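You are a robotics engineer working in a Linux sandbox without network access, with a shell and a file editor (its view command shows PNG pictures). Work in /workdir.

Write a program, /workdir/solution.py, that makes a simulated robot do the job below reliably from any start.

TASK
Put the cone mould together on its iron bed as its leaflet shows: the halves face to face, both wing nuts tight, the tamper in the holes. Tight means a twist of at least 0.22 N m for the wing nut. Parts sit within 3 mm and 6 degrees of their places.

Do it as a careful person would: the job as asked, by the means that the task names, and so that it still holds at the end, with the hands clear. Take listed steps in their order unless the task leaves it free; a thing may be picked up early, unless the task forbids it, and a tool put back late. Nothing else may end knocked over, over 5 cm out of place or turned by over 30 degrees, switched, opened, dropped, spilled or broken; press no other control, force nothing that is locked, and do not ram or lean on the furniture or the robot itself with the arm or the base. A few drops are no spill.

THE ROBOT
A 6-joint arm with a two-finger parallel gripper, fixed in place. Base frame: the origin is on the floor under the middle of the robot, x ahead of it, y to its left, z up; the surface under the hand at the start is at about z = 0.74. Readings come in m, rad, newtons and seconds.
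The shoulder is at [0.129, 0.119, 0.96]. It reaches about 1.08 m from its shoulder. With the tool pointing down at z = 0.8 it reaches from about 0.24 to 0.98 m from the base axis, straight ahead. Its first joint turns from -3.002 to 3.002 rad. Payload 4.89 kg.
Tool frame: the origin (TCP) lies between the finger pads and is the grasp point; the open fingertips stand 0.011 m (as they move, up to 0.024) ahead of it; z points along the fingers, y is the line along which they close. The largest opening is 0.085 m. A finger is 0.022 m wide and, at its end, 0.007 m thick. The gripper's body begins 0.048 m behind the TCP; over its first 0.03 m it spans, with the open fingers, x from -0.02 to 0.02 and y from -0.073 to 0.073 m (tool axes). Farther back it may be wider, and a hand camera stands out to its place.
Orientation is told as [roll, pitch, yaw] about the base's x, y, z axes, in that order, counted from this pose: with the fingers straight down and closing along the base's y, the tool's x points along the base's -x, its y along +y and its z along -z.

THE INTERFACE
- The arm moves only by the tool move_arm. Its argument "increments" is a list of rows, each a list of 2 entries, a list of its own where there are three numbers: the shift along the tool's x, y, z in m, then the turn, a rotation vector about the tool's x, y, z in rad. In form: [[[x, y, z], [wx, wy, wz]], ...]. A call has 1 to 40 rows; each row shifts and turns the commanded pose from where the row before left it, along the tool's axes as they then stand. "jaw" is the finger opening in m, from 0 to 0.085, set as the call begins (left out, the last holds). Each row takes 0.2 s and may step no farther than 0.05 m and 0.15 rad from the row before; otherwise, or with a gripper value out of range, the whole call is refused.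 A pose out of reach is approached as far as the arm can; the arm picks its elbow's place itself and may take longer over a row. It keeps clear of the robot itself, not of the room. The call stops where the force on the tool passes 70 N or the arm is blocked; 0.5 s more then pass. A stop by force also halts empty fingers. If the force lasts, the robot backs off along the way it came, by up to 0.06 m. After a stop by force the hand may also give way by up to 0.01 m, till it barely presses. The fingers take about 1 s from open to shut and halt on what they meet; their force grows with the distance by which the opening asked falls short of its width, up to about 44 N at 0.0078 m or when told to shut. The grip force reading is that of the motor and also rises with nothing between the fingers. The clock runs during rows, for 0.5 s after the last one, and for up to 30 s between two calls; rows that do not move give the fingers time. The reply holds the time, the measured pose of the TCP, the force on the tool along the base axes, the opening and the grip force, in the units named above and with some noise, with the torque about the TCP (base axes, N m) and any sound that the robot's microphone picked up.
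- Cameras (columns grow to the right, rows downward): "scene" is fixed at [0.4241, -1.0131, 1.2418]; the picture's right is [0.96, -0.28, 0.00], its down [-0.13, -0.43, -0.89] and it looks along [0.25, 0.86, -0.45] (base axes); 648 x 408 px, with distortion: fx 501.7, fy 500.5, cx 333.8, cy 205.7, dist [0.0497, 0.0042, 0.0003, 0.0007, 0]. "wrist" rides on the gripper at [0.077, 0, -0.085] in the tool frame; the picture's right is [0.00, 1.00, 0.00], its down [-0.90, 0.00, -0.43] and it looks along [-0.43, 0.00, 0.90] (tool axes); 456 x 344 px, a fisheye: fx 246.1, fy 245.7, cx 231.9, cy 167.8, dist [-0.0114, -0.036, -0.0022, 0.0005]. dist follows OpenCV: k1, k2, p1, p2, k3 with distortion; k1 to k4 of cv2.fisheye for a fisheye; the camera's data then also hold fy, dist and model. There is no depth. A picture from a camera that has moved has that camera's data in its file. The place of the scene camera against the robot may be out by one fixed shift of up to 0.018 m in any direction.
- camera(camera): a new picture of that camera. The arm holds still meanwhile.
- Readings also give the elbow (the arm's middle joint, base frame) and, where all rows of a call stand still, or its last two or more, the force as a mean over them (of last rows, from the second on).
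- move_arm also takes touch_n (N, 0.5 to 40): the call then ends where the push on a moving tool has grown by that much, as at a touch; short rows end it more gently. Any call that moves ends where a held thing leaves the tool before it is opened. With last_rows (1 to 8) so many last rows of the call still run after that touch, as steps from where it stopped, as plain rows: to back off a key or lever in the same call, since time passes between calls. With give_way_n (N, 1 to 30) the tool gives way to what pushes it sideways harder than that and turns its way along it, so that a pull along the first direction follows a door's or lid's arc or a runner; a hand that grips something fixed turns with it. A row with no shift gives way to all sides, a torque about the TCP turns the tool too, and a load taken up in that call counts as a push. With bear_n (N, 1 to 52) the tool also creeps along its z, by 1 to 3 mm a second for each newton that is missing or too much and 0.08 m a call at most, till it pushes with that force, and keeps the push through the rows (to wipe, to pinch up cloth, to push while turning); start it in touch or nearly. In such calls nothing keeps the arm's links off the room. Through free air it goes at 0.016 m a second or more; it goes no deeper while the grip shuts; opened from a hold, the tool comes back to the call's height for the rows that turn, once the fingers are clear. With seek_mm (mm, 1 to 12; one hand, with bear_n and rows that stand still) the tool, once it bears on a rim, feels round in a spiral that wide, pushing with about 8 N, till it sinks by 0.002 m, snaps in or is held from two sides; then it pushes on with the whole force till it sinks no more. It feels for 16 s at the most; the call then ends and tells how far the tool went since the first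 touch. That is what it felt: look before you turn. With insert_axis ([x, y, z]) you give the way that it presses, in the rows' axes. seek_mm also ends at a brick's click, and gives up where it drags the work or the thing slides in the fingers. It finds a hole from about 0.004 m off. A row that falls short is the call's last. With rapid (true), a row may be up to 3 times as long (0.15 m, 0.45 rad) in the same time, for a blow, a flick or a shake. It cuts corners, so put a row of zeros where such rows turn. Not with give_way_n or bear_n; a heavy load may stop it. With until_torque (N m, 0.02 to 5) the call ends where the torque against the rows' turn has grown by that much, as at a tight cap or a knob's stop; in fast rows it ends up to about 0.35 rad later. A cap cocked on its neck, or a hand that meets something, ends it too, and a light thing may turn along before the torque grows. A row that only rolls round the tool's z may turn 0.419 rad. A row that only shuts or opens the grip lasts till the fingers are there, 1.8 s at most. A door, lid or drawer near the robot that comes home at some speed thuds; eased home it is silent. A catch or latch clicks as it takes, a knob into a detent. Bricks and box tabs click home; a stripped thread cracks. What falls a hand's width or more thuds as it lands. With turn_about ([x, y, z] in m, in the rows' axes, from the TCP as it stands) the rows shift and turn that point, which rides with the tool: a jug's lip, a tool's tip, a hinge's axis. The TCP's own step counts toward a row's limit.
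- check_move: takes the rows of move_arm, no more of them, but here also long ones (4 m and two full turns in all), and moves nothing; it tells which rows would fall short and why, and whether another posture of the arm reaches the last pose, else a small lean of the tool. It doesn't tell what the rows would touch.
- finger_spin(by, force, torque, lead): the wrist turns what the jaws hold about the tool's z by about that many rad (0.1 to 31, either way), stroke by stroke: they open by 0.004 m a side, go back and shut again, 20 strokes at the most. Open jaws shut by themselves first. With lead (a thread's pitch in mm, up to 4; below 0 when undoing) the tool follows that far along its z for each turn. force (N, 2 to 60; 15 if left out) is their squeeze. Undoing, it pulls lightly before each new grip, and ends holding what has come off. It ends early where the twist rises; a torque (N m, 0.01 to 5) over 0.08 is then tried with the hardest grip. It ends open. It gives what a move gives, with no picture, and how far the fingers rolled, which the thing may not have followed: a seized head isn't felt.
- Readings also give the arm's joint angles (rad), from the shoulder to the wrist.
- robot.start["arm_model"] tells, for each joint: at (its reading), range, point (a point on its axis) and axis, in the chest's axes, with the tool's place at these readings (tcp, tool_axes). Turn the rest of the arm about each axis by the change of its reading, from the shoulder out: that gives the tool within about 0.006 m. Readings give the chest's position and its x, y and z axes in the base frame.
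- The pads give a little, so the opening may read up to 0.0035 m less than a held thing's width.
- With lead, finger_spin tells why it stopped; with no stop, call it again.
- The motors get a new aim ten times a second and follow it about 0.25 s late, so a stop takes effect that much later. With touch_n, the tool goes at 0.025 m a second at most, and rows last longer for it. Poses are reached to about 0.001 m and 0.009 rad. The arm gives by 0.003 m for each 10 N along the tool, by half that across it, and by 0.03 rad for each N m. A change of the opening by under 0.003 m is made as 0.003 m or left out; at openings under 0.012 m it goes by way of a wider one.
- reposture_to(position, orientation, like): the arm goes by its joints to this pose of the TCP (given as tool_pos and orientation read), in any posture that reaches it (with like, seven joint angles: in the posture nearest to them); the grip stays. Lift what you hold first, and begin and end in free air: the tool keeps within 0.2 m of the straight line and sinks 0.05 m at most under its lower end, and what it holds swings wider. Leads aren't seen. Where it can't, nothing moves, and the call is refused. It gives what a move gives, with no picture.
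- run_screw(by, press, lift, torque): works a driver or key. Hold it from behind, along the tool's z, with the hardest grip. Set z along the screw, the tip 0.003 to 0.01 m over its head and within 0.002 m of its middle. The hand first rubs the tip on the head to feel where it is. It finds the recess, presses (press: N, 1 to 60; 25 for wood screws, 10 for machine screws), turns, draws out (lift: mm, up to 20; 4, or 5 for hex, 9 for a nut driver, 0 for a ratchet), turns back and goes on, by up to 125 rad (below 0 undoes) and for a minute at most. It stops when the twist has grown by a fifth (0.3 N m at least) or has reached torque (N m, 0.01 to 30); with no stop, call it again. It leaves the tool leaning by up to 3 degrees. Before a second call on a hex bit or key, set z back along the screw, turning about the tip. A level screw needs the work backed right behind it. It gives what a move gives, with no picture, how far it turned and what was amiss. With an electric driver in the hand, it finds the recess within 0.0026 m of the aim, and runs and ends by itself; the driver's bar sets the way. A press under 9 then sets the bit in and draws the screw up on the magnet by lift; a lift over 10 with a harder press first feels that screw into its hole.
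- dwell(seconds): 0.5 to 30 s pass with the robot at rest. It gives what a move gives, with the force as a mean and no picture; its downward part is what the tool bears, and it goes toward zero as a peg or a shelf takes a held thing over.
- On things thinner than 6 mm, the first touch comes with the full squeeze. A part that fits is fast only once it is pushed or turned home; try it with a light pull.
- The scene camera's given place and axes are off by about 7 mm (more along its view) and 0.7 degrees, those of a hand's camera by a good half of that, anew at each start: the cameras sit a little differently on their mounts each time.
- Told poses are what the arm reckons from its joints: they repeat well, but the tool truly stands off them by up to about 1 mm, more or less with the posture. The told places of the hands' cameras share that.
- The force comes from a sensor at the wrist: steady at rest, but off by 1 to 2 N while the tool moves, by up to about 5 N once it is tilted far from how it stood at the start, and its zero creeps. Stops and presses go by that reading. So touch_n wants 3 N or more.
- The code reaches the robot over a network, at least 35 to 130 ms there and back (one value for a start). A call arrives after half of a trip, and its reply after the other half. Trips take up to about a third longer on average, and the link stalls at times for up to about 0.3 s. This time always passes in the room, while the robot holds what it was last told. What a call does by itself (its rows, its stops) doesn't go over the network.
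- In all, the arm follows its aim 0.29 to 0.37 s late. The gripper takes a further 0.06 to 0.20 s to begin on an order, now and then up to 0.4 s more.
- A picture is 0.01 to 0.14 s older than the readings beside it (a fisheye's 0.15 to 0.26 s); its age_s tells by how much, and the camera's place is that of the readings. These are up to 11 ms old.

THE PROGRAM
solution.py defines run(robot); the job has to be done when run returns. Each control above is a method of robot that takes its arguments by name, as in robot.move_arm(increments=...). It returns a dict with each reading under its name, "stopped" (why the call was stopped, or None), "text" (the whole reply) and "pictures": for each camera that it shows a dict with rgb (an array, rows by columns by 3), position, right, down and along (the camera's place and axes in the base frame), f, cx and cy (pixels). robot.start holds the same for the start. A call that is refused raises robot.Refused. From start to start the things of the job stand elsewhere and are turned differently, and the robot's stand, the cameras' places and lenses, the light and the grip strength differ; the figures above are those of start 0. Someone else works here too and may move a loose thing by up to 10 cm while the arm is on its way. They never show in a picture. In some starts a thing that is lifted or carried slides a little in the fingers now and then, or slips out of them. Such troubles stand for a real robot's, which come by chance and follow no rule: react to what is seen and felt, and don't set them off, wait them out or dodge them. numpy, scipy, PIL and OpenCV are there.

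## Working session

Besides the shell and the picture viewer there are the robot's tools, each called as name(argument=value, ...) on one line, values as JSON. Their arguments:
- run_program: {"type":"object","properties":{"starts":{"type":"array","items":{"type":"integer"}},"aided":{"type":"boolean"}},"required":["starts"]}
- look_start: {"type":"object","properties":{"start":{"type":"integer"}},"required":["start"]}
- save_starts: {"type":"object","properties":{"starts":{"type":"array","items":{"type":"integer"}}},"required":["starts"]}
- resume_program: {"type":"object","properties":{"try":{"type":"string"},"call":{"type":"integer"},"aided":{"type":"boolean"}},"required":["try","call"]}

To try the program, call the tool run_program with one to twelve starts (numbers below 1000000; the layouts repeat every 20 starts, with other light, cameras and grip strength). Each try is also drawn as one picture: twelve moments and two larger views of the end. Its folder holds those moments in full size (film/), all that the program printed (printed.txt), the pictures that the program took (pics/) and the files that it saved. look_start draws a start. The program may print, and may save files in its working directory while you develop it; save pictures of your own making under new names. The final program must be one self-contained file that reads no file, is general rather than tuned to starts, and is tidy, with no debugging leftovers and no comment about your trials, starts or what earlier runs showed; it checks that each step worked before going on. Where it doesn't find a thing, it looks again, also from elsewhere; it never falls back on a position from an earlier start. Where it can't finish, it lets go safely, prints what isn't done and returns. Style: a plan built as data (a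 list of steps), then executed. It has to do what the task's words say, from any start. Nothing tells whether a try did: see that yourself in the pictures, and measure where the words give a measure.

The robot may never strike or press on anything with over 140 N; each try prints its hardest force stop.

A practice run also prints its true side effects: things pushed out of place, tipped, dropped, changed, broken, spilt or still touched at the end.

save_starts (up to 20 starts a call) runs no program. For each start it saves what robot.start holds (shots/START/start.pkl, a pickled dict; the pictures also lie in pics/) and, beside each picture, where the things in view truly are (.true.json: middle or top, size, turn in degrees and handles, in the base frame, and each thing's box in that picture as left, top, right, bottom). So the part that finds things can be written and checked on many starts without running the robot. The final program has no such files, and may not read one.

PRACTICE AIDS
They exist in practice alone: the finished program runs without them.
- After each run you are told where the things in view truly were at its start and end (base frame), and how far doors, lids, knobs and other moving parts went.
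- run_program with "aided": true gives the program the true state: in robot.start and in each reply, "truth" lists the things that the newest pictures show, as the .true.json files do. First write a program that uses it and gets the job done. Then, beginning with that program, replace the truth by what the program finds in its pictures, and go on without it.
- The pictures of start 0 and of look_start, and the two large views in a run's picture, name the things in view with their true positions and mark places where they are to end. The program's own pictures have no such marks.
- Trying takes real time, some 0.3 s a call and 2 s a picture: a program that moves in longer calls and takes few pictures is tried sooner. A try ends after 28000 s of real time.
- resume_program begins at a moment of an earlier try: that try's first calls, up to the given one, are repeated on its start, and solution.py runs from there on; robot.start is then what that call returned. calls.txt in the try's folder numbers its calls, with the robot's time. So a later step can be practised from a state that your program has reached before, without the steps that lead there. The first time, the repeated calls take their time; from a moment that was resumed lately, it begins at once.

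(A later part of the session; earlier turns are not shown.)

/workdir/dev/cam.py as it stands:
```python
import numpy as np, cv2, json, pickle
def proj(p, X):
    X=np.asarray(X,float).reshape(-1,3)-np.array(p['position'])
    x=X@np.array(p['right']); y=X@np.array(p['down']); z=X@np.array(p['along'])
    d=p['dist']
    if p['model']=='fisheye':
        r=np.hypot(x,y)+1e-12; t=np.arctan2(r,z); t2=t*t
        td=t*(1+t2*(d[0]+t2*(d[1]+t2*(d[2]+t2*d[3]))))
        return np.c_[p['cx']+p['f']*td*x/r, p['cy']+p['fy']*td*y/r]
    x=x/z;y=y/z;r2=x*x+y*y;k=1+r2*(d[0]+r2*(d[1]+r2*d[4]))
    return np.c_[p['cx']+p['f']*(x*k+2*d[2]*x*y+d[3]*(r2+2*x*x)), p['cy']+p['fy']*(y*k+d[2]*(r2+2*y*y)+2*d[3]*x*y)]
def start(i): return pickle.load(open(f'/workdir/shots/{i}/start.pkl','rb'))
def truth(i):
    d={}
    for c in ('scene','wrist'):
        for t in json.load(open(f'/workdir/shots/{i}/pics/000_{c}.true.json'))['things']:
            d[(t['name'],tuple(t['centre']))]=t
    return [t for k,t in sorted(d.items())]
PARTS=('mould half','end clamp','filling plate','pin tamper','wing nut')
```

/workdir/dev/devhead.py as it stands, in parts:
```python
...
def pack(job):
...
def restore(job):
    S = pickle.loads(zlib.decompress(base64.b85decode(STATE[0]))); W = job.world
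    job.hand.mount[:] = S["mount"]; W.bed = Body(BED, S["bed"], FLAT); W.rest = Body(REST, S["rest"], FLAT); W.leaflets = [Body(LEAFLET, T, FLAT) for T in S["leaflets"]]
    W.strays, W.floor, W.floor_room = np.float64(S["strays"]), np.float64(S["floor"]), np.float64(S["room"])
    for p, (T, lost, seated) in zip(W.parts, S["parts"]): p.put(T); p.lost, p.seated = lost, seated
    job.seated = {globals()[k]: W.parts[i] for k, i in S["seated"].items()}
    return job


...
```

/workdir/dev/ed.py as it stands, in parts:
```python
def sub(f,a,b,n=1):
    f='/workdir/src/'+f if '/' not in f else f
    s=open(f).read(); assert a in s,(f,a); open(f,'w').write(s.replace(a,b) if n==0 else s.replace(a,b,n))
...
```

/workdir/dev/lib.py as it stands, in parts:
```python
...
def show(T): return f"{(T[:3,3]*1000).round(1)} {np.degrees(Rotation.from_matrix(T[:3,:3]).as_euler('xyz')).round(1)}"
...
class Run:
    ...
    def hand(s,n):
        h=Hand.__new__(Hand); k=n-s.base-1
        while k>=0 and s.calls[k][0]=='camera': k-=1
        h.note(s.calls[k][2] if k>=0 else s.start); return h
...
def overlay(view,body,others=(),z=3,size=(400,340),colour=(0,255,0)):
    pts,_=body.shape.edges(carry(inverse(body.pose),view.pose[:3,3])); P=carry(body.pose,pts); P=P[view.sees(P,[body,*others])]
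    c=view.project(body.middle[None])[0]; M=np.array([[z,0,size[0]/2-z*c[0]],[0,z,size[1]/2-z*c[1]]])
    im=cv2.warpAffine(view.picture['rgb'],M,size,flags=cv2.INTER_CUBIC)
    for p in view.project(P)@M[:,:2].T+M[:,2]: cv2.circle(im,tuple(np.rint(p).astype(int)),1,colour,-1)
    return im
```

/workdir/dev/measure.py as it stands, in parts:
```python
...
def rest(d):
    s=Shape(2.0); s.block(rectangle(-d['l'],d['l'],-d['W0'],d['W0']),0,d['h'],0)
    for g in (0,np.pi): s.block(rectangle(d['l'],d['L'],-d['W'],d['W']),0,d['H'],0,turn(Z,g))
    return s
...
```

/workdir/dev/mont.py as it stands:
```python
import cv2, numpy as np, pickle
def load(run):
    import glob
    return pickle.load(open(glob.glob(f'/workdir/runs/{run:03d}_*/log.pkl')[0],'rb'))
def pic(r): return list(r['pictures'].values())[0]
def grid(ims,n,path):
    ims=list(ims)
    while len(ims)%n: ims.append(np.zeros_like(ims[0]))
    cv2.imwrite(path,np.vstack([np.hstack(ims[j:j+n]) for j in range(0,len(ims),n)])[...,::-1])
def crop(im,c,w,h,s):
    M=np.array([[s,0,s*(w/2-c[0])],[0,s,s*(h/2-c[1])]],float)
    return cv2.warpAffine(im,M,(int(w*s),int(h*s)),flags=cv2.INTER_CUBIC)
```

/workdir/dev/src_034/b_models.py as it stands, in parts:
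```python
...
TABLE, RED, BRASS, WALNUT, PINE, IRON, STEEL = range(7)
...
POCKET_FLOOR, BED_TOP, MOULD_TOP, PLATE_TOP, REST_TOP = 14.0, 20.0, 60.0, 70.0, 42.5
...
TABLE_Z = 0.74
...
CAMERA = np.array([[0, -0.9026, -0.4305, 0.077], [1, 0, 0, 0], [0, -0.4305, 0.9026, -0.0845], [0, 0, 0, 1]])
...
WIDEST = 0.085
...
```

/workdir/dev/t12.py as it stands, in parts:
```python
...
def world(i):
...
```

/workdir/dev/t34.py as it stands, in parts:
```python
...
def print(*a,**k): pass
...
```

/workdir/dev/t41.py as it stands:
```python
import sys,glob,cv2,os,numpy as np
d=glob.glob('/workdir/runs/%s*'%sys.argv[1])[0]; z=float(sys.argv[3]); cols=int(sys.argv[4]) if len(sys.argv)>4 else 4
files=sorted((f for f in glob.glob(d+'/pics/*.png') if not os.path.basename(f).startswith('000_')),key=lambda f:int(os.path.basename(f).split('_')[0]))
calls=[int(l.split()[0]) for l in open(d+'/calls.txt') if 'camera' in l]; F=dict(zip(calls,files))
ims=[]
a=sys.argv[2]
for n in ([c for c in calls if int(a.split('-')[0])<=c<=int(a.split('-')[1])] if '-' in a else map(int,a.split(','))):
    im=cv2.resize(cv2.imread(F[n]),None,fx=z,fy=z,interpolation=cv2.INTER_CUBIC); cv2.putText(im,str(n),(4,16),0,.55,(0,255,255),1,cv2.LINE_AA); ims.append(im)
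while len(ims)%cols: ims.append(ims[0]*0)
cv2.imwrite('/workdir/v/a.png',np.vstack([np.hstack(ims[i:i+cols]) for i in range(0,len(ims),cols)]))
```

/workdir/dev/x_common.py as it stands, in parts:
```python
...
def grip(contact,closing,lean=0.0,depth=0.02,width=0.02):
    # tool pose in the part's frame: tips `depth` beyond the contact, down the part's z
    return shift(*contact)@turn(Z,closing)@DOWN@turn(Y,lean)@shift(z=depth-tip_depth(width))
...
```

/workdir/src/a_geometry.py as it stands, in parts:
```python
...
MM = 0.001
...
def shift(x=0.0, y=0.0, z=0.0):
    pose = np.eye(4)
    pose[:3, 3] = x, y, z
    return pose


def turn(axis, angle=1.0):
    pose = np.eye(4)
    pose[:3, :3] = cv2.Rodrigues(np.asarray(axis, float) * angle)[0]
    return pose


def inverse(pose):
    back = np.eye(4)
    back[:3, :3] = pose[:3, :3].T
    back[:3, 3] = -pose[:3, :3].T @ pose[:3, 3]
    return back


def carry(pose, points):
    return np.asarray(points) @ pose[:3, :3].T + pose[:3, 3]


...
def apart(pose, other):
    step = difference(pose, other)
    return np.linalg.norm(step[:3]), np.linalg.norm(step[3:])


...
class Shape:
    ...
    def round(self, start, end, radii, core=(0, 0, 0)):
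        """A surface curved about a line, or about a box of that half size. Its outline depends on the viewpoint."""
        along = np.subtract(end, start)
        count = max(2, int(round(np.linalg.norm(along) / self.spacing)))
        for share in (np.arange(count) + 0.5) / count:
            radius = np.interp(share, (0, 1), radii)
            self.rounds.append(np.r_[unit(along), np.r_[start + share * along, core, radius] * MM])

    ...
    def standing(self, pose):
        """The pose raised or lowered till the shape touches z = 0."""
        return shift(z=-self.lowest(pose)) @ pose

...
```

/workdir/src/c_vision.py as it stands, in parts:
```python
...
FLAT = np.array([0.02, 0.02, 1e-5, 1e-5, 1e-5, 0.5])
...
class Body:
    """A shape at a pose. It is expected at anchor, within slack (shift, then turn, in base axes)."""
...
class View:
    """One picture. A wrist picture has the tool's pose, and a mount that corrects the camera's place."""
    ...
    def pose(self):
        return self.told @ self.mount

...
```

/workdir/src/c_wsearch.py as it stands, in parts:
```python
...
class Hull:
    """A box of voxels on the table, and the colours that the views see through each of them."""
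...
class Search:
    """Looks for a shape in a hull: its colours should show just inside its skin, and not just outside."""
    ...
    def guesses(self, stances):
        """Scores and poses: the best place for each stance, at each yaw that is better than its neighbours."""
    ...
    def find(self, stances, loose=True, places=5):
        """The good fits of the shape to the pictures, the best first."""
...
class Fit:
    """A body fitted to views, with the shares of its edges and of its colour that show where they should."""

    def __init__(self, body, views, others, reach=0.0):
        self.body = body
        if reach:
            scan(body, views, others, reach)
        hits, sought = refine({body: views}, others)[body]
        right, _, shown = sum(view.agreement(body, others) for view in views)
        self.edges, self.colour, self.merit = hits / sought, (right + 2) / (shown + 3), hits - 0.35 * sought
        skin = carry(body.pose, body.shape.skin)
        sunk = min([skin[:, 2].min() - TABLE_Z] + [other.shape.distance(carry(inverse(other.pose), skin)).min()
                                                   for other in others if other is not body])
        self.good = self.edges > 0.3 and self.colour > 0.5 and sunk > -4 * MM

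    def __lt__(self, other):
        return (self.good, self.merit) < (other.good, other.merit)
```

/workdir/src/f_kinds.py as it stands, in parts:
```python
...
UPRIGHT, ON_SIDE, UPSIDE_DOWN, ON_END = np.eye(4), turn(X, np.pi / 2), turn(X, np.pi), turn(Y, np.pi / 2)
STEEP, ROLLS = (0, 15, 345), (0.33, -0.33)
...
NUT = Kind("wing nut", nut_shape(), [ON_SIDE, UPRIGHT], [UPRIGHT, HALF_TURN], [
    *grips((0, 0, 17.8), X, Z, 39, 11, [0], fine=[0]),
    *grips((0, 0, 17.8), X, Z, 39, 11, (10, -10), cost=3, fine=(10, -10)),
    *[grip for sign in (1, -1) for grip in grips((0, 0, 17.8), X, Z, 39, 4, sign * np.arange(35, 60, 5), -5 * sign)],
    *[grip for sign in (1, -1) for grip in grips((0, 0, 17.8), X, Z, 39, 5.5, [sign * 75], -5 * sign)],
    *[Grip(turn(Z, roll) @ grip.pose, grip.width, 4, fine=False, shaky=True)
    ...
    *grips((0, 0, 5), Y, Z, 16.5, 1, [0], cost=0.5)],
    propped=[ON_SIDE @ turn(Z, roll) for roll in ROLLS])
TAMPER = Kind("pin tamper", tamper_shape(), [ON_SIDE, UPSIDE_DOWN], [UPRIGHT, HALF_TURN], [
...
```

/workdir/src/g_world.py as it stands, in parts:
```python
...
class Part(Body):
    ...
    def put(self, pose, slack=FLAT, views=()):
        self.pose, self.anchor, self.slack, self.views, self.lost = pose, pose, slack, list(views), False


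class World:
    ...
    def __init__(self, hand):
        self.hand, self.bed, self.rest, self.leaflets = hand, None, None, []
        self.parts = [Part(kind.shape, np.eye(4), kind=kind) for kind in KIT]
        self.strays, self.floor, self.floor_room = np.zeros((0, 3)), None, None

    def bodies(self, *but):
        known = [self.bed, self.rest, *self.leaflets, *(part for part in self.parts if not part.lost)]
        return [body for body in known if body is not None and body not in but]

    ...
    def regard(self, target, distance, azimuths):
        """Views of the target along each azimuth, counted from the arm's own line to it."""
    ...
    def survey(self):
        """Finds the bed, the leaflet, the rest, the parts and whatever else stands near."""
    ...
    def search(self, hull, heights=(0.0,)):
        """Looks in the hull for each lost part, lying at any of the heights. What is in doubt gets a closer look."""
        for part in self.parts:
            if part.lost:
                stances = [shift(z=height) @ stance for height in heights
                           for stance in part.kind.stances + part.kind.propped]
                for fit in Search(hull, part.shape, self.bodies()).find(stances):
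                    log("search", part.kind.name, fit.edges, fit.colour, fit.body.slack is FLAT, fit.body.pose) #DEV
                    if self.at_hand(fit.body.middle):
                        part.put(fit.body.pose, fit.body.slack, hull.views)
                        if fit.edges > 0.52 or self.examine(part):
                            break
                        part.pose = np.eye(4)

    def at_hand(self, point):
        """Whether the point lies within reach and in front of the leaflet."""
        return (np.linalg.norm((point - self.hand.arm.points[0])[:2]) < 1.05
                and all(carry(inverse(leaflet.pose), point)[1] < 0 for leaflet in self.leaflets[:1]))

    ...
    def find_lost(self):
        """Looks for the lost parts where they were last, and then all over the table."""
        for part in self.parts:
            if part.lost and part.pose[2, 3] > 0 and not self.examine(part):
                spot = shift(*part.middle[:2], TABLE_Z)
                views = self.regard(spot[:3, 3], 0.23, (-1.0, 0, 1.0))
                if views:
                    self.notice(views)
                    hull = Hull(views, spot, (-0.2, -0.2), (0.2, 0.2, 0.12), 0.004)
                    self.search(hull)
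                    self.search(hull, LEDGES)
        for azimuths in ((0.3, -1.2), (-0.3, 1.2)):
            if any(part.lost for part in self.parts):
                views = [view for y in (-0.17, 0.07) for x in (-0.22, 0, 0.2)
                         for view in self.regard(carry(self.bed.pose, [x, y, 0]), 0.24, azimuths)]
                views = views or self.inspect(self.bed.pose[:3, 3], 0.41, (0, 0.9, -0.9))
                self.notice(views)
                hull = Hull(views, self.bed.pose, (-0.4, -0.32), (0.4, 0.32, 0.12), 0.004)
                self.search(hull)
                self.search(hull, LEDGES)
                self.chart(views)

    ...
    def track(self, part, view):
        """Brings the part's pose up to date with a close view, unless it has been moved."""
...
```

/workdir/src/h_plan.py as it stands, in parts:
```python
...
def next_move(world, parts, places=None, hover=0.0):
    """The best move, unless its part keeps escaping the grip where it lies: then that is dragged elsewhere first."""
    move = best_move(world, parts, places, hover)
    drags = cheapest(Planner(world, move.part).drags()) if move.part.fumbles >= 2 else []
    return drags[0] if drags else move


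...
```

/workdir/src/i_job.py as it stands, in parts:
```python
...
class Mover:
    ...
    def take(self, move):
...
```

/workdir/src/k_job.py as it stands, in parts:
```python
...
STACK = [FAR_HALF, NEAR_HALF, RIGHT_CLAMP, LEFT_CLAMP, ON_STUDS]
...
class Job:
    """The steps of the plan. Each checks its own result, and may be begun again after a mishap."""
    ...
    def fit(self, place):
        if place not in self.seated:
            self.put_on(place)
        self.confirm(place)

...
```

View /workdir/v/a.png

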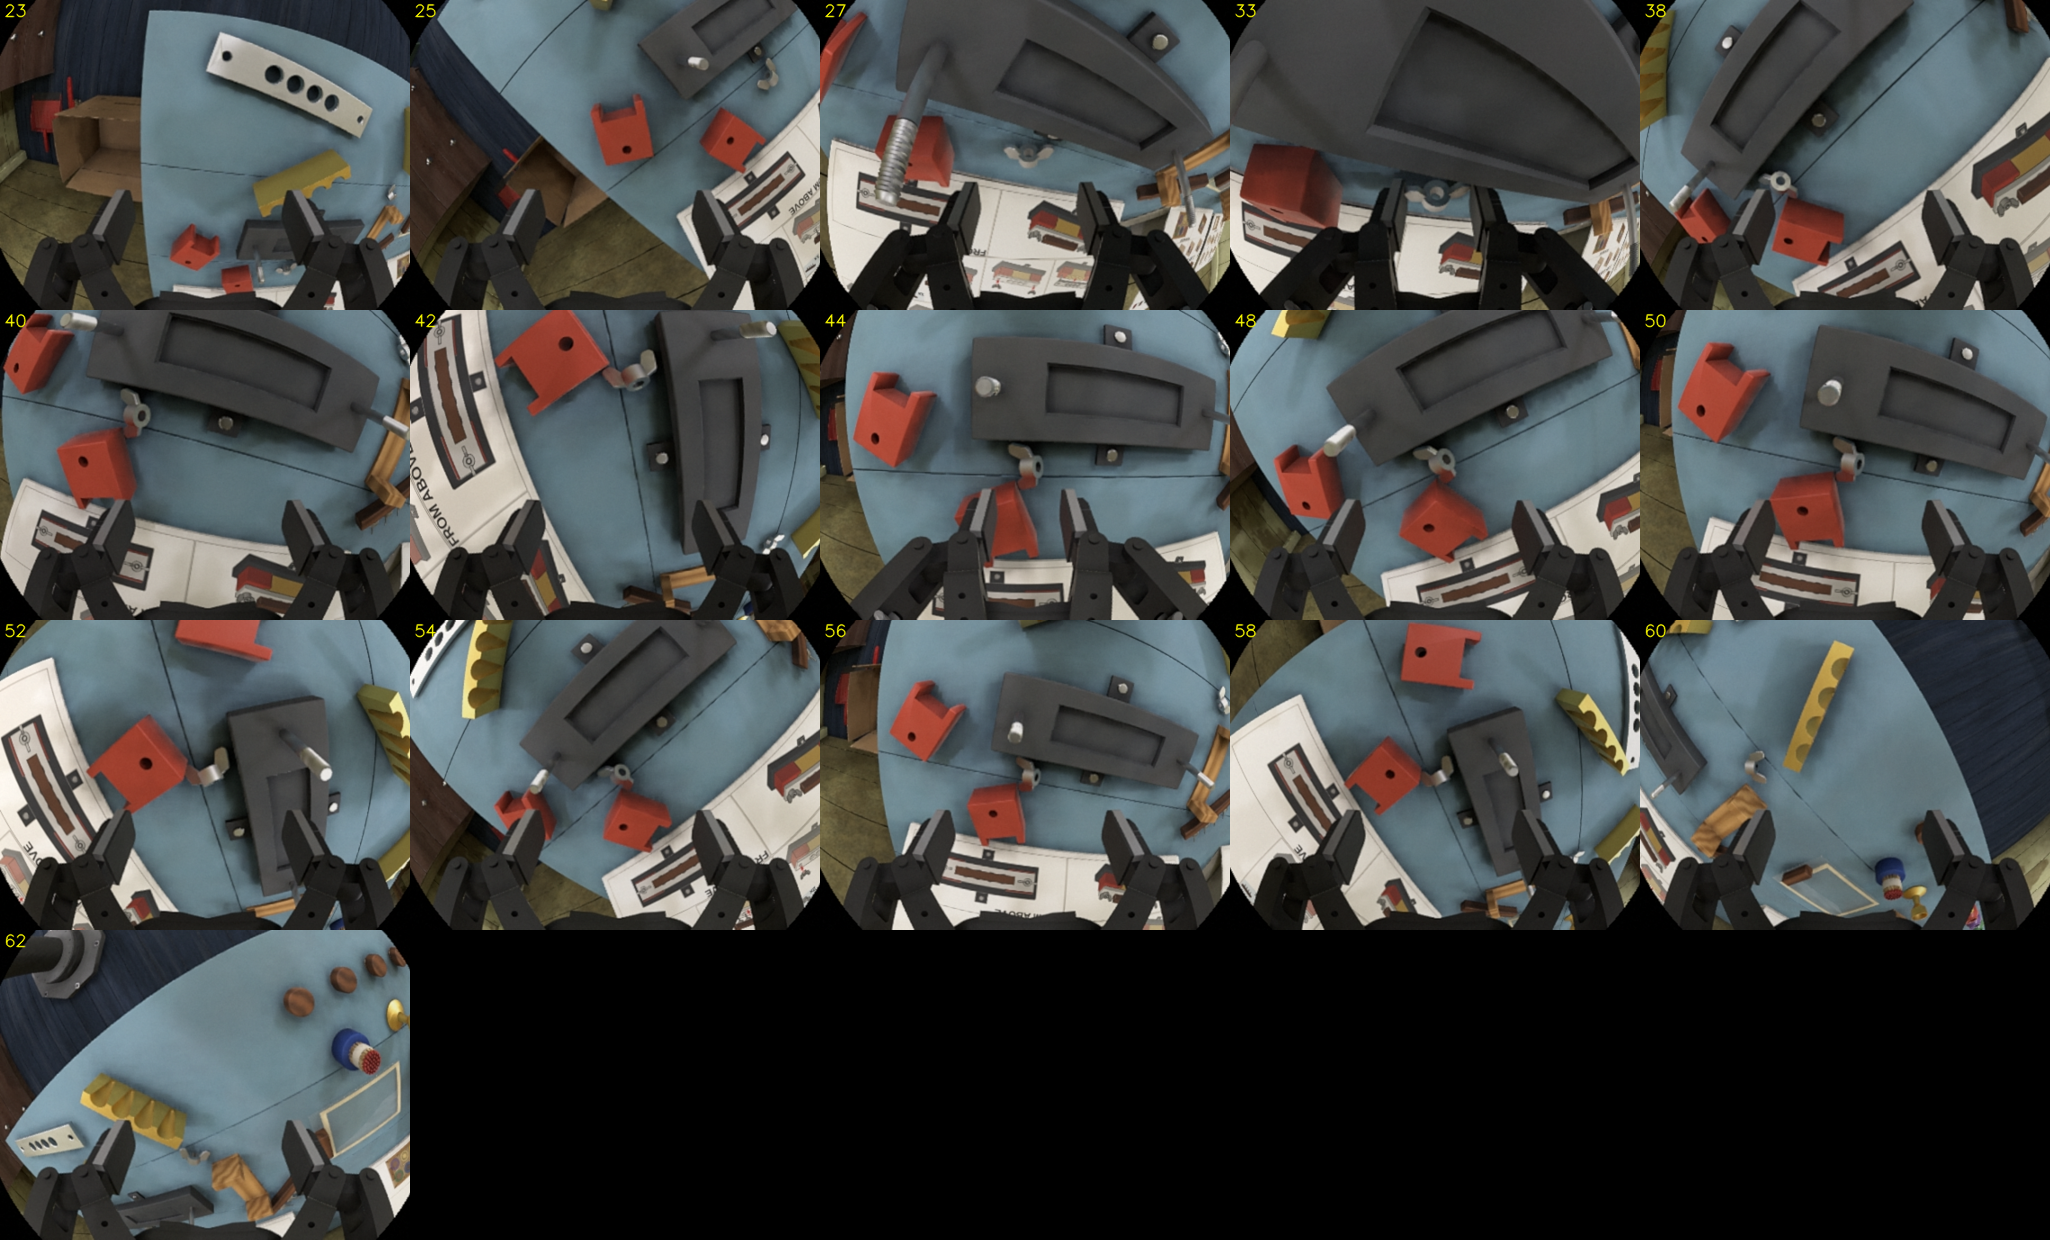

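```bash
cd /workdir/dev; cat > pics.py <<'E'
from lib import *
import json
class Pics:
    """Views of a run of the final build, from its saved pictures."""
    def __init__(s,name):
        s.dir=d=glob.glob('/workdir/runs/%s*'%name)[0]
        files=sorted((f for f in glob.glob(d+'/pics/*.png') if not os.path.basename(f).startswith('000_')),key=lambda f:int(os.path.basename(f).split('_')[0]))
        s.calls=[int(l.split()[0]) for l in open(d+'/calls.txt') if 'camera' in l]; s.F=dict(zip(s.calls,files)); s.at=0
        s.start=pickle.load(open('/workdir/shots/%d/start.pkl'%(int(d.split('start')[-1])%20),'rb')); s.Refused=KeyError
    def picture(s,n):
        p=json.load(open(s.F[n][:-3]+'json')); p['rgb']=cv2.imread(s.F[n])[...,::-1].copy(); return p
    def next(s):
        s.at=min(c for c in s.calls if c>s.at); return s.at
    def camera(s,camera): return dict(pictures=dict(scene=s.picture(s.next())))
    def view(s,n,opening=WIDEST):
        p=s.picture(n); T=np.eye(4); T[:3]=np.transpose([p[k] for k in('right','down','along','position')]); T=T@inverse(CAMERA); T[:3,:3]=Rotation.from_matrix(T[:3,:3]).as_matrix()
        return View(p,T,opening,s.J.hand.mount)
    def job(s):
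        s.J=J=Job(s); h=J.hand
        def travel(pose,opening=None,load=None): h.pose=h.aim=pose; h.opening=opening or h.opening
        def look():
            v=s.view(s.next(),h.opening); d=apart(v.tool,h.pose)
            if d[0]>0.01: print('  view',s.at,'off',d)
            return v
        J.world.travel=travel; h.look=look; return J
E
cat > t42.py <<'E'
from pics import *
P=Pics('035_start519'); J=P.job(); W=J.world
W.survey(); print(P.at)
pickle.dump(pack(J),open('/tmp/s519.pkl','wb'))
E
OPENBLAS_NUM_THREADS=1 python t42.py 2>&1 | cut -c1-200
```

```text
bed 0.60 0.91 (434.5 732.8 740.0|-0.0 0.0 135.0)
calibrated (434.9 732.7 740.0|-0.0 -0.0 135.0) [0.39 -0.58 1.62 0.36 -0.47 -1.39]
search mould half 0.80 0.86 True (191.1 699.0 740.0|-0.0 0.0 -104.7)
search mould half 0.71 0.92 True (397.2 614.5 740.0|-0.0 -0.0 168.3)
search end clamp 0.56 0.91 True (584.7 627.3 740.0|0.0 -0.0 16.7)
search end clamp 0.65 0.94 True (568.1 732.1 740.0|-0.0 0.0 -113.7)
search filling plate 0.80 0.99 True (337.5 521.0 740.0|-0.0 0.0 -56.8)
search pin tamper 0.55 0.79 True (321.4 948.0 749.0|90.0 0.0 -1.2)
search wing nut 0.54 0.98 True (496.7 795.7 747.9|90.0 0.0 -16.7)
search wing nut 0.60 0.88 True (271.2 775.8 747.9|90.0 0.0 -83.7)
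25
```

```bash
cd /workdir/dev; cat > t43.py <<'E'
from pics import *
P=Pics('035_start519'); J=P.job(); W=J.world
STATE[0]=base64.b85encode(zlib.compress(open('/tmp/s519.pkl','rb').read())); restore(J)
nut=W.parts[6]; nut.lost=True; nut.pose=shift(z=TABLE_Z)@nut.shape.standing(nut.pose)
P.at=37
W.find_lost(); print('at',P.at,nut.lost,show(nut.pose))
m=next_move(W,[nut]); print(type(m).__name__, m.take.grip.width)
v=P.view(44,m.take.opening)
try: W.track(nut,v)
except Mishap as e: print(e)
f=Fit(Body(nut.shape,nut.pose,FLAT),[v],W.bodies(nut),2*MM); print(f.good,f.edges,f.colour)
ims=[overlay(P.view(n),nut,z=5,size=(400,400)) for n in (38,40,42)]+[overlay(v,nut,z=5,size=(400,400))]
cv2.imwrite('/workdir/v/a.png',np.hstack(ims)[...,::-1])
P.at=47; W.find_lost(); print('at',P.at,nut.lost,show(nut.pose))
E
OPENBLAS_NUM_THREADS=1 python t43.py 2>&1 | cut -c1-200
```

```text
examine wing nut 0.64 0.66 False (517.7 731.0 753.2|120.3 -1.2 58.6) [20.95 -64.62 5.30 538.93 183.33 1286.96]
at 42 False [517.7 731.  753.2] [120.3  -1.2  58.6]
Move 0.02
track wing nut 0.64 0.43 40.82 [0.06 -0.56 0.00 0.00 0.00 9.68] []
the wing nut is not where it was
False 0.6368610497569913 0.43060596522532013
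search wing nut 0.35 0.51 False (725.5 707.2 796.9|64.6 -28.1 57.2)
search wing nut 0.58 0.60 False (517.7 730.7 753.1|121.4 0.0 59.2)
at 82 False [517.7 730.7 753.1] [121.4   0.   59.2]
```

View /workdir/v/a.png

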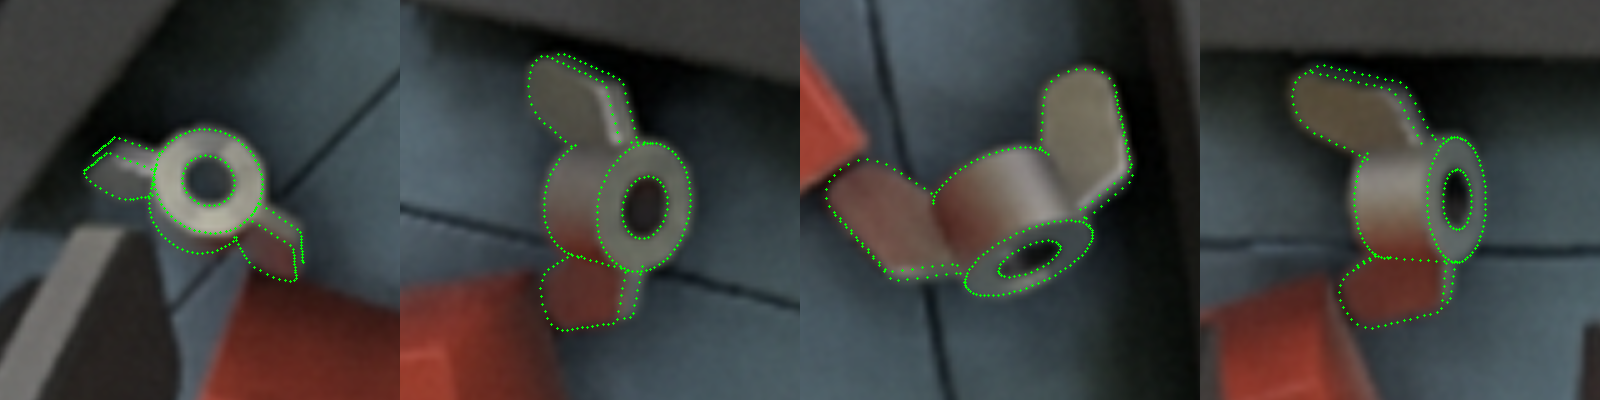

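```bash
cd /workdir/dev; python t41.py 035_start516 26-135 0.62 7; awk '$1>24 && $1<140' ../runs/035_start516/calls.txt | awk '{printf "%s:%s ", $1,substr($4,1,1)}'
```

```text
25:c 26:m 27:c 28:m 29:m 30:m 31:m 32:m 33:m 34:d 35:m 36:m 37:c 38:m 39:c 40:m 41:c 42:m 43:c 44:m 45:m 46:m 47:m 48:m 49:c 50:m 51:d 52:m 53:m 54:c 55:m 56:c 57:m 58:c 59:m 60:c 61:m 62:m 63:m 64:m 65:m 66:m 67:d 68:m 69:m 70:c 71:m 72:c 73:m 74:c 75:m 76:c 77:m 78:m 79:m 80:m 81:m 82:c 83:m 84:m 85:c 86:m 87:m 88:m 89:m 90:m 91:c 92:m 93:c 94:m 95:c 96:m 97:c 98:m 99:m 100:m 101:m 102:m 103:c 104:m 105:m 106:d 107:d 108:m 109:m 110:c 111:m 112:c 113:m 114:c 115:m 116:m 117:c 118:m 119:m 120:m 121:m 122:m 123:c 124:m 125:m 126:c 127:m 128:m 129:m 130:m 131:m 132:c 133:m 134:c 135:m 136:c 137:m 138:c 139:m 
```

View /workdir/v/a.png

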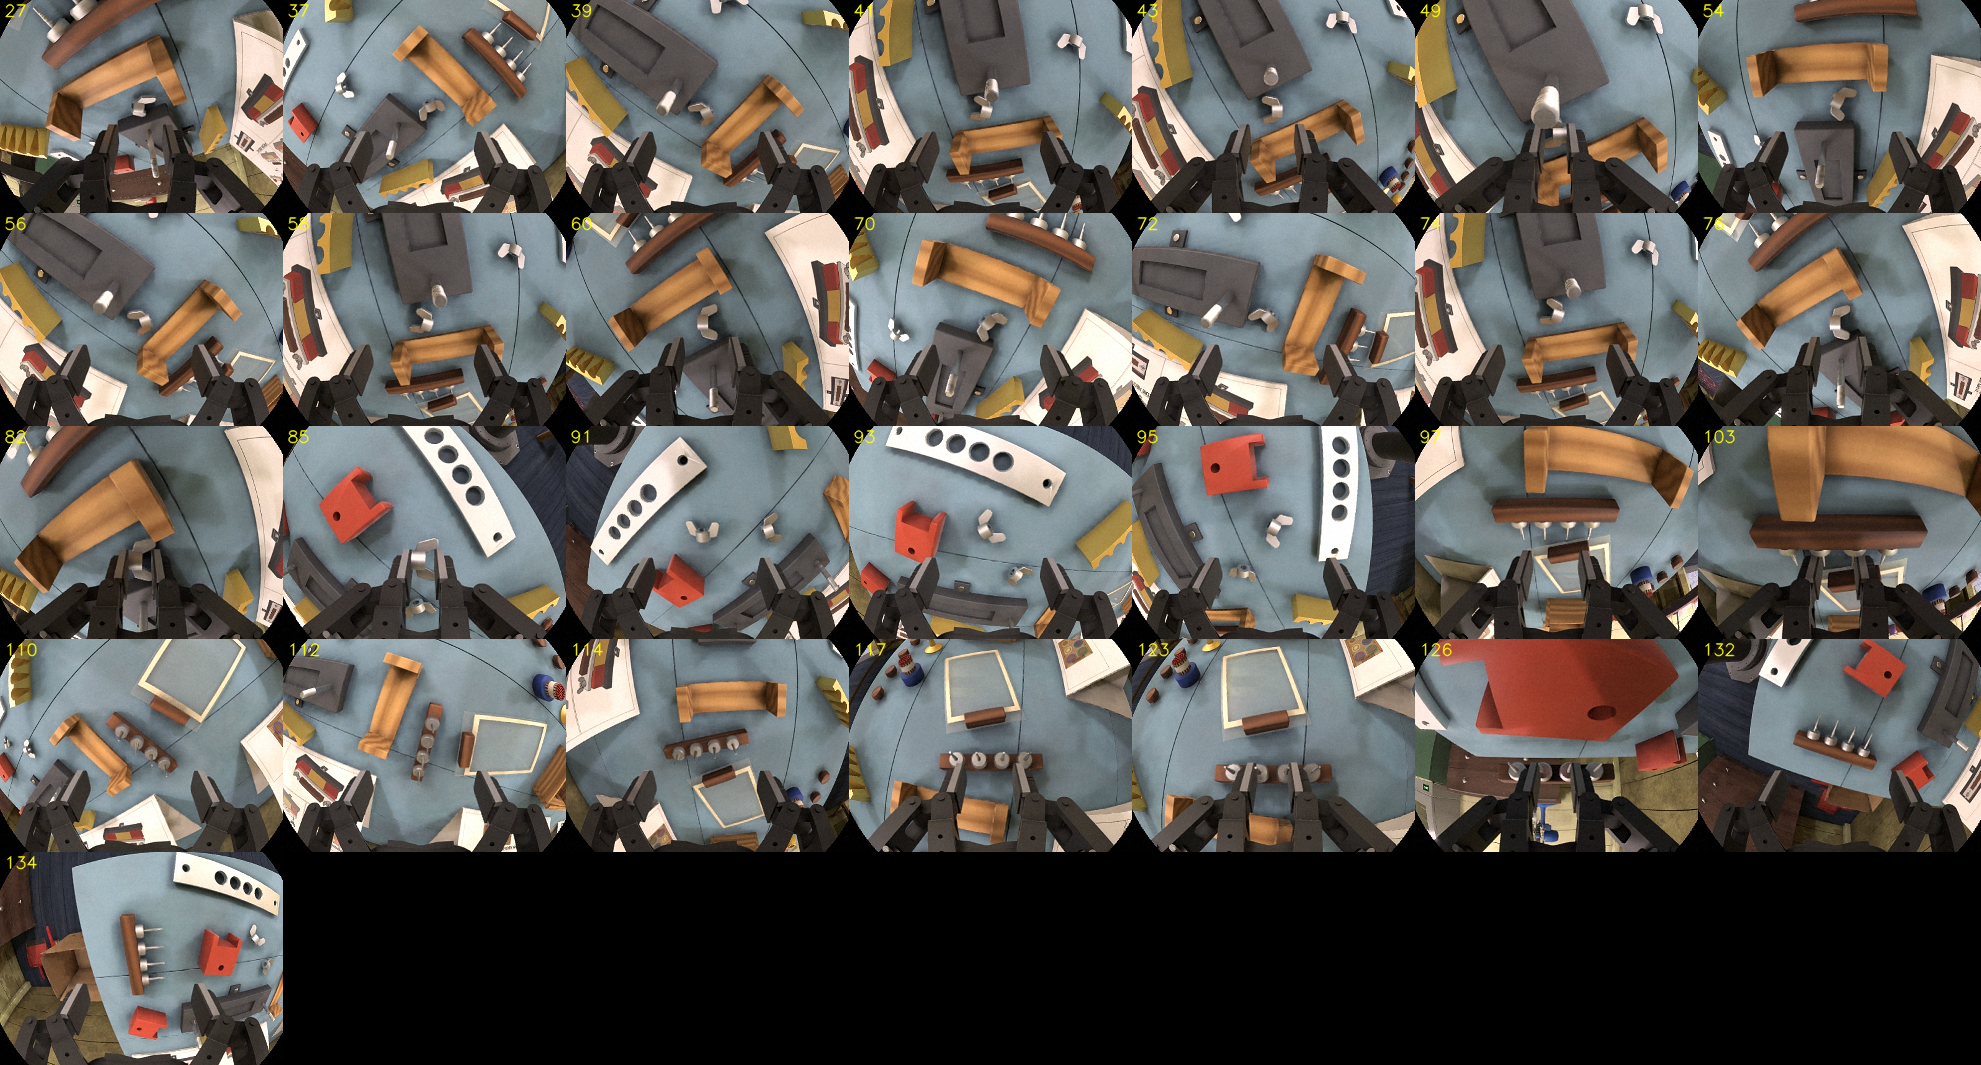

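```bash
cd /workdir/dev; rm -rf src_035; cp -r ../src src_035; python - <<'E'
from ed import *
sub('c_wsearch.py','''        self.good = self.edges > 0.3 and self.colour > 0.5 and sunk > -4 * MM
''','''        mirrors = np.all(body.shape.colours == STEEL) and self.edges > 0.48
        self.good = self.edges > 0.3 and self.colour > (0.2 if mirrors else 0.5) and sunk > -4 * MM
''')
sub('c_wsearch.py','''that show where they should."""
''','''that show where they should.

    Bare steel takes on the colours of its neighbours, so there clear edges make up for the colour."""
''')
sub('f_kinds.py','propped=[ON_SIDE @ turn(Z, roll) for roll in ROLLS])','propped=[turn(X, 2.1), *(ON_SIDE @ turn(Z, roll) for roll in ROLLS)])')
sub('g_world.py','''                    if self.at_hand(fit.body.middle):
                        part.put(''','''                    if self.at_hand(fit.body.middle):
                        last_seen = part.pose
                        part.put(''')
sub('g_world.py','''                        part.pose = np.eye(4)
''','''                        part.pose = last_seen
''')
sub('g_world.py','''        for azimuths in ((0.3, -1.2), (-0.3, 1.2)):
            if any(part.lost for part in self.parts):
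                views = [view for y in (-0.17, 0.07) for x in (-0.22, 0, 0.2)
                         for view in self.regard(carry(self.bed.pose, [x, y, 0]), 0.24, azimuths)]
''','''        for _ in range(2):
            if any(part.lost for part in self.parts):
                azimuths = next(self.bearings)
                views = [view for y in (-0.17, 0.07) for x in (-0.22, 0, 0.2)
                         for view in self.regard(carry(self.bed.pose, [x, y, 0]), 0.24, azimuths)]
''')
sub('g_world.py','''and then all over the table."""''','''and then all over the table, from other sides each time."""''')
sub('g_world.py','''        self.strays, self.floor, self.floor_room = np.zeros((0, 3)), None, None
''','''        self.strays, self.floor, self.floor_room = np.zeros((0, 3)), None, None
        self.bearings = itertools.cycle(((0.3, -1.2), (-0.3, 1.2), (-1.9, 1.5), (0.7, -0.7), (1.9, -1.5)))
''')
E
cat >> t43.py <<'E'
# with the mould built
for a in (347,371,407):
    P.at=a; nut.lost=True; nut.pose=np.eye(4)
    for p,pl in zip([0,1,2,3,4],STACK): W.parts[p].put(W.bed.pose@pl.pose); W.parts[p].seated=True
    W.parts[5].put(W.rest.pose@shift(z=REST_TOP*MM)); W.parts[7].put(shift(0,0,0.3))
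    views=[P.view(P.next()) for _ in range(12)]
    hull=Hull(views,W.bed.pose,(-0.4,-0.32),(0.4,0.32,0.12),0.004)
    for f in Search(hull,NUT.shape,W.bodies()).find(NUT.stances+NUT.propped): print(a,f.edges,f.colour,show(f.body.pose))
E
OPENBLAS_NUM_THREADS=1 python t43.py 2>&1 | cut -c1-200; python t41.py 035_start519 359-394 0.8 6
```

```text
examine wing nut 0.68 0.65 False (517.6 731.0 753.3|121.4 -0.1 59.4) [20.89 -64.63 5.38 549.84 213.06 1291.90]
at 42 False [517.6 731.  753.3] [121.4  -0.1  59.4]
Move 0.02
track wing nut 0.65 0.44 42.83 [0.10 -0.58 0.00 0.00 0.00 11.39] []
True 0.6517507337778938 0.43751186024058947
at 47 False [517.7 730.9 753.1] [121.3   0.2  59.5]
371 0.4990789809819162 0.9051519696201596 [330.8 695.7 740. ] [ -0.    0.  -56.5]
407 0.481243653234392 0.8431743973830961 [331.5 695.5 740. ] [  0.   -0.  124.8]
```

View /workdir/v/a.png

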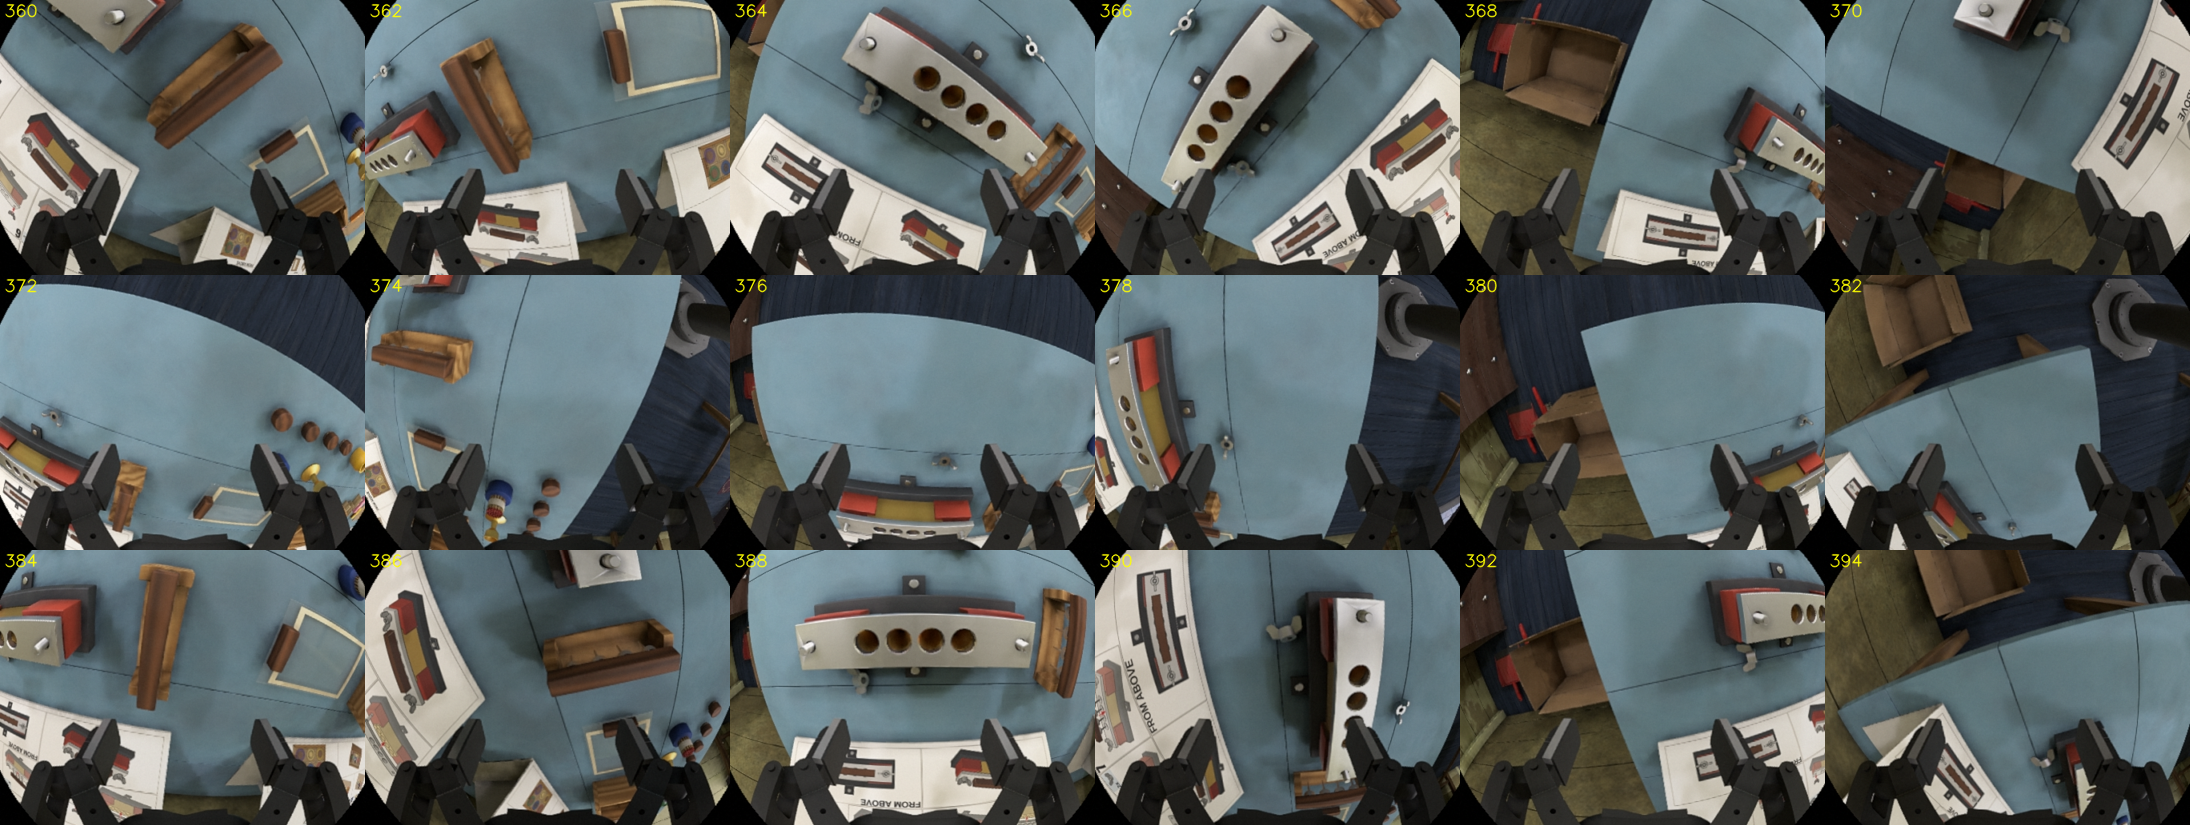

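```bash
cd /workdir/dev; cat > t44.py <<'E'
from pics import *
import time
P=Pics('035_start519'); J=P.job(); W=J.world
STATE[0]=base64.b85encode(zlib.compress(open('/tmp/s519.pkl','rb').read())); restore(J)
nut=W.parts[6]; nut.lost=True; nut.pose=np.eye(4)
for p,pl in zip([0,1,2,3,4],STACK): W.parts[p].put(W.bed.pose@pl.pose); W.parts[p].seated=True
W.parts[5].put(W.rest.pose@shift(z=REST_TOP*MM)); W.parts[7].put(shift(0.331,0.6956,0.74)@turn(Z,-1))
spots=[(x,y) for y in (-0.17,0.07) for x in (-0.22,0,0.2)]
sets=[([348+4*i,350+4*i],s) for i,s in enumerate(spots)]+[([372+4*i,374+4*i],s) for i,s in enumerate(spots)]+[([364,366,390],(0,.07)),([388,366,390],(0,.07)),([368,370,394],(.2,.07))]
for calls,(x,y) in sets:
    t=time.time(); views=[P.view(n) for n in calls]
    hull=Hull(views,shift(*carry(W.bed.pose,[x,y,0])),(-0.2,-0.2),(0.2,0.2,0.12),0.004)
    S=Search(hull,NUT.shape,W.bodies()); g=S.guesses(NUT.stances+NUT.propped)[:1]
    print(calls,[(round(s,2),(carry(T,NUT.shape.middle)*1000).round()) for s,T in g],[(round(f.edges,2),round(f.colour,2),show(f.body.pose)) for f in S.find(NUT.stances+NUT.propped)],'%.0f s'%(time.time()-t),flush=True)
E
OPENBLAS_NUM_THREADS=1 python t44.py 2>&1 | sed 's/np.float64//g; s/array//g' | cut -c1-250
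```

```text
[348, 350] [((0.58), ([131., 952., 748.]))] [] 8 s
[352, 354] [((0.19), ([503., 460., 748.]))] [] 6 s
[356, 358] [((0.13), ([568., 523., 749.]))] [] 6 s
[360, 362] [((0.6), ([169., 926., 748.]))] [((0.41), (0.83), '[ 230.7 1145.7  749.2] [76.3 37.  24.3]'), ((0.32), (0.73), '[161.3 930.2 740.4] [  4.1 -30.6 -47. ]')] 9 s
[364, 366] [((0.76), ([524., 726., 748.]))] [((0.57), (0.94), '[517.4 730.9 752.5] [120.3  -0.   60.2]')] 2 s
[368, 370] [((0.63), ([526., 729., 748.]))] [((0.73), (0.87), '[517.9 729.7 754.5] [122.1   0.7  60.2]')] 2 s
[372, 374] [((0.54), ([179., 924., 748.]))] [((0.43), (0.87), '[110.2 954.9 747.8] [90.  18.9 91.2]')] 8 s
[376, 378] [((0.28), ([331., 444., 749.]))] [((0.48), (0.24), '[492.7 444.7 742.7] [20.6 34.4 -4.5]')] 6 s
[380, 382] [((0.15), ([644., 591., 749.]))] [] 6 s
[384, 386] [((0.66), ([ 133., 1082.,  748.]))] [((0.39), (0.83), '[154.8 937.2 737.9] [  4.9  -2.8 -45.1]'), ((0.37), (0.72), '[168.2 923.8 741.7] [  1.3 -28.2 -43.1]'), ((0.35), (0.85), '[ 239.2 1142.   745.6] [-33.9  19.7 118.7]'), ((0.3), (0.63), 
[388, 390] [((0.62), ([524., 730., 748.]))] [((0.61), (0.87), '[517.2 731.  752.5] [120.3   0.   60.5]')] 2 s
[392, 394] [((0.66), ([526., 733., 748.]))] [((0.51), (0.92), '[518.  730.8 752.5] [120.3   0.   59.5]'), ((0.32), (0.76), '[526.3 722.2 757.3] [ 150.3  -10.  -179.8]')] 7 s
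[364, 366, 390] [((0.69), ([524., 726., 748.]))] [((0.61), (0.9), '[517.3 731.  752.5] [120.3  -0.   60.3]')] 2 s
[388, 366, 390] [((0.66), ([524., 726., 748.]))] [((0.56), (0.9), '[517.2 731.  752.5] [120.3  -0.   60.5]')] 2 s
[368, 370, 394] [((0.62), ([526., 729., 748.]))] [((0.66), (0.89), '[518.  729.7 754.6] [122.    0.6  60.3]')] 2 s
```

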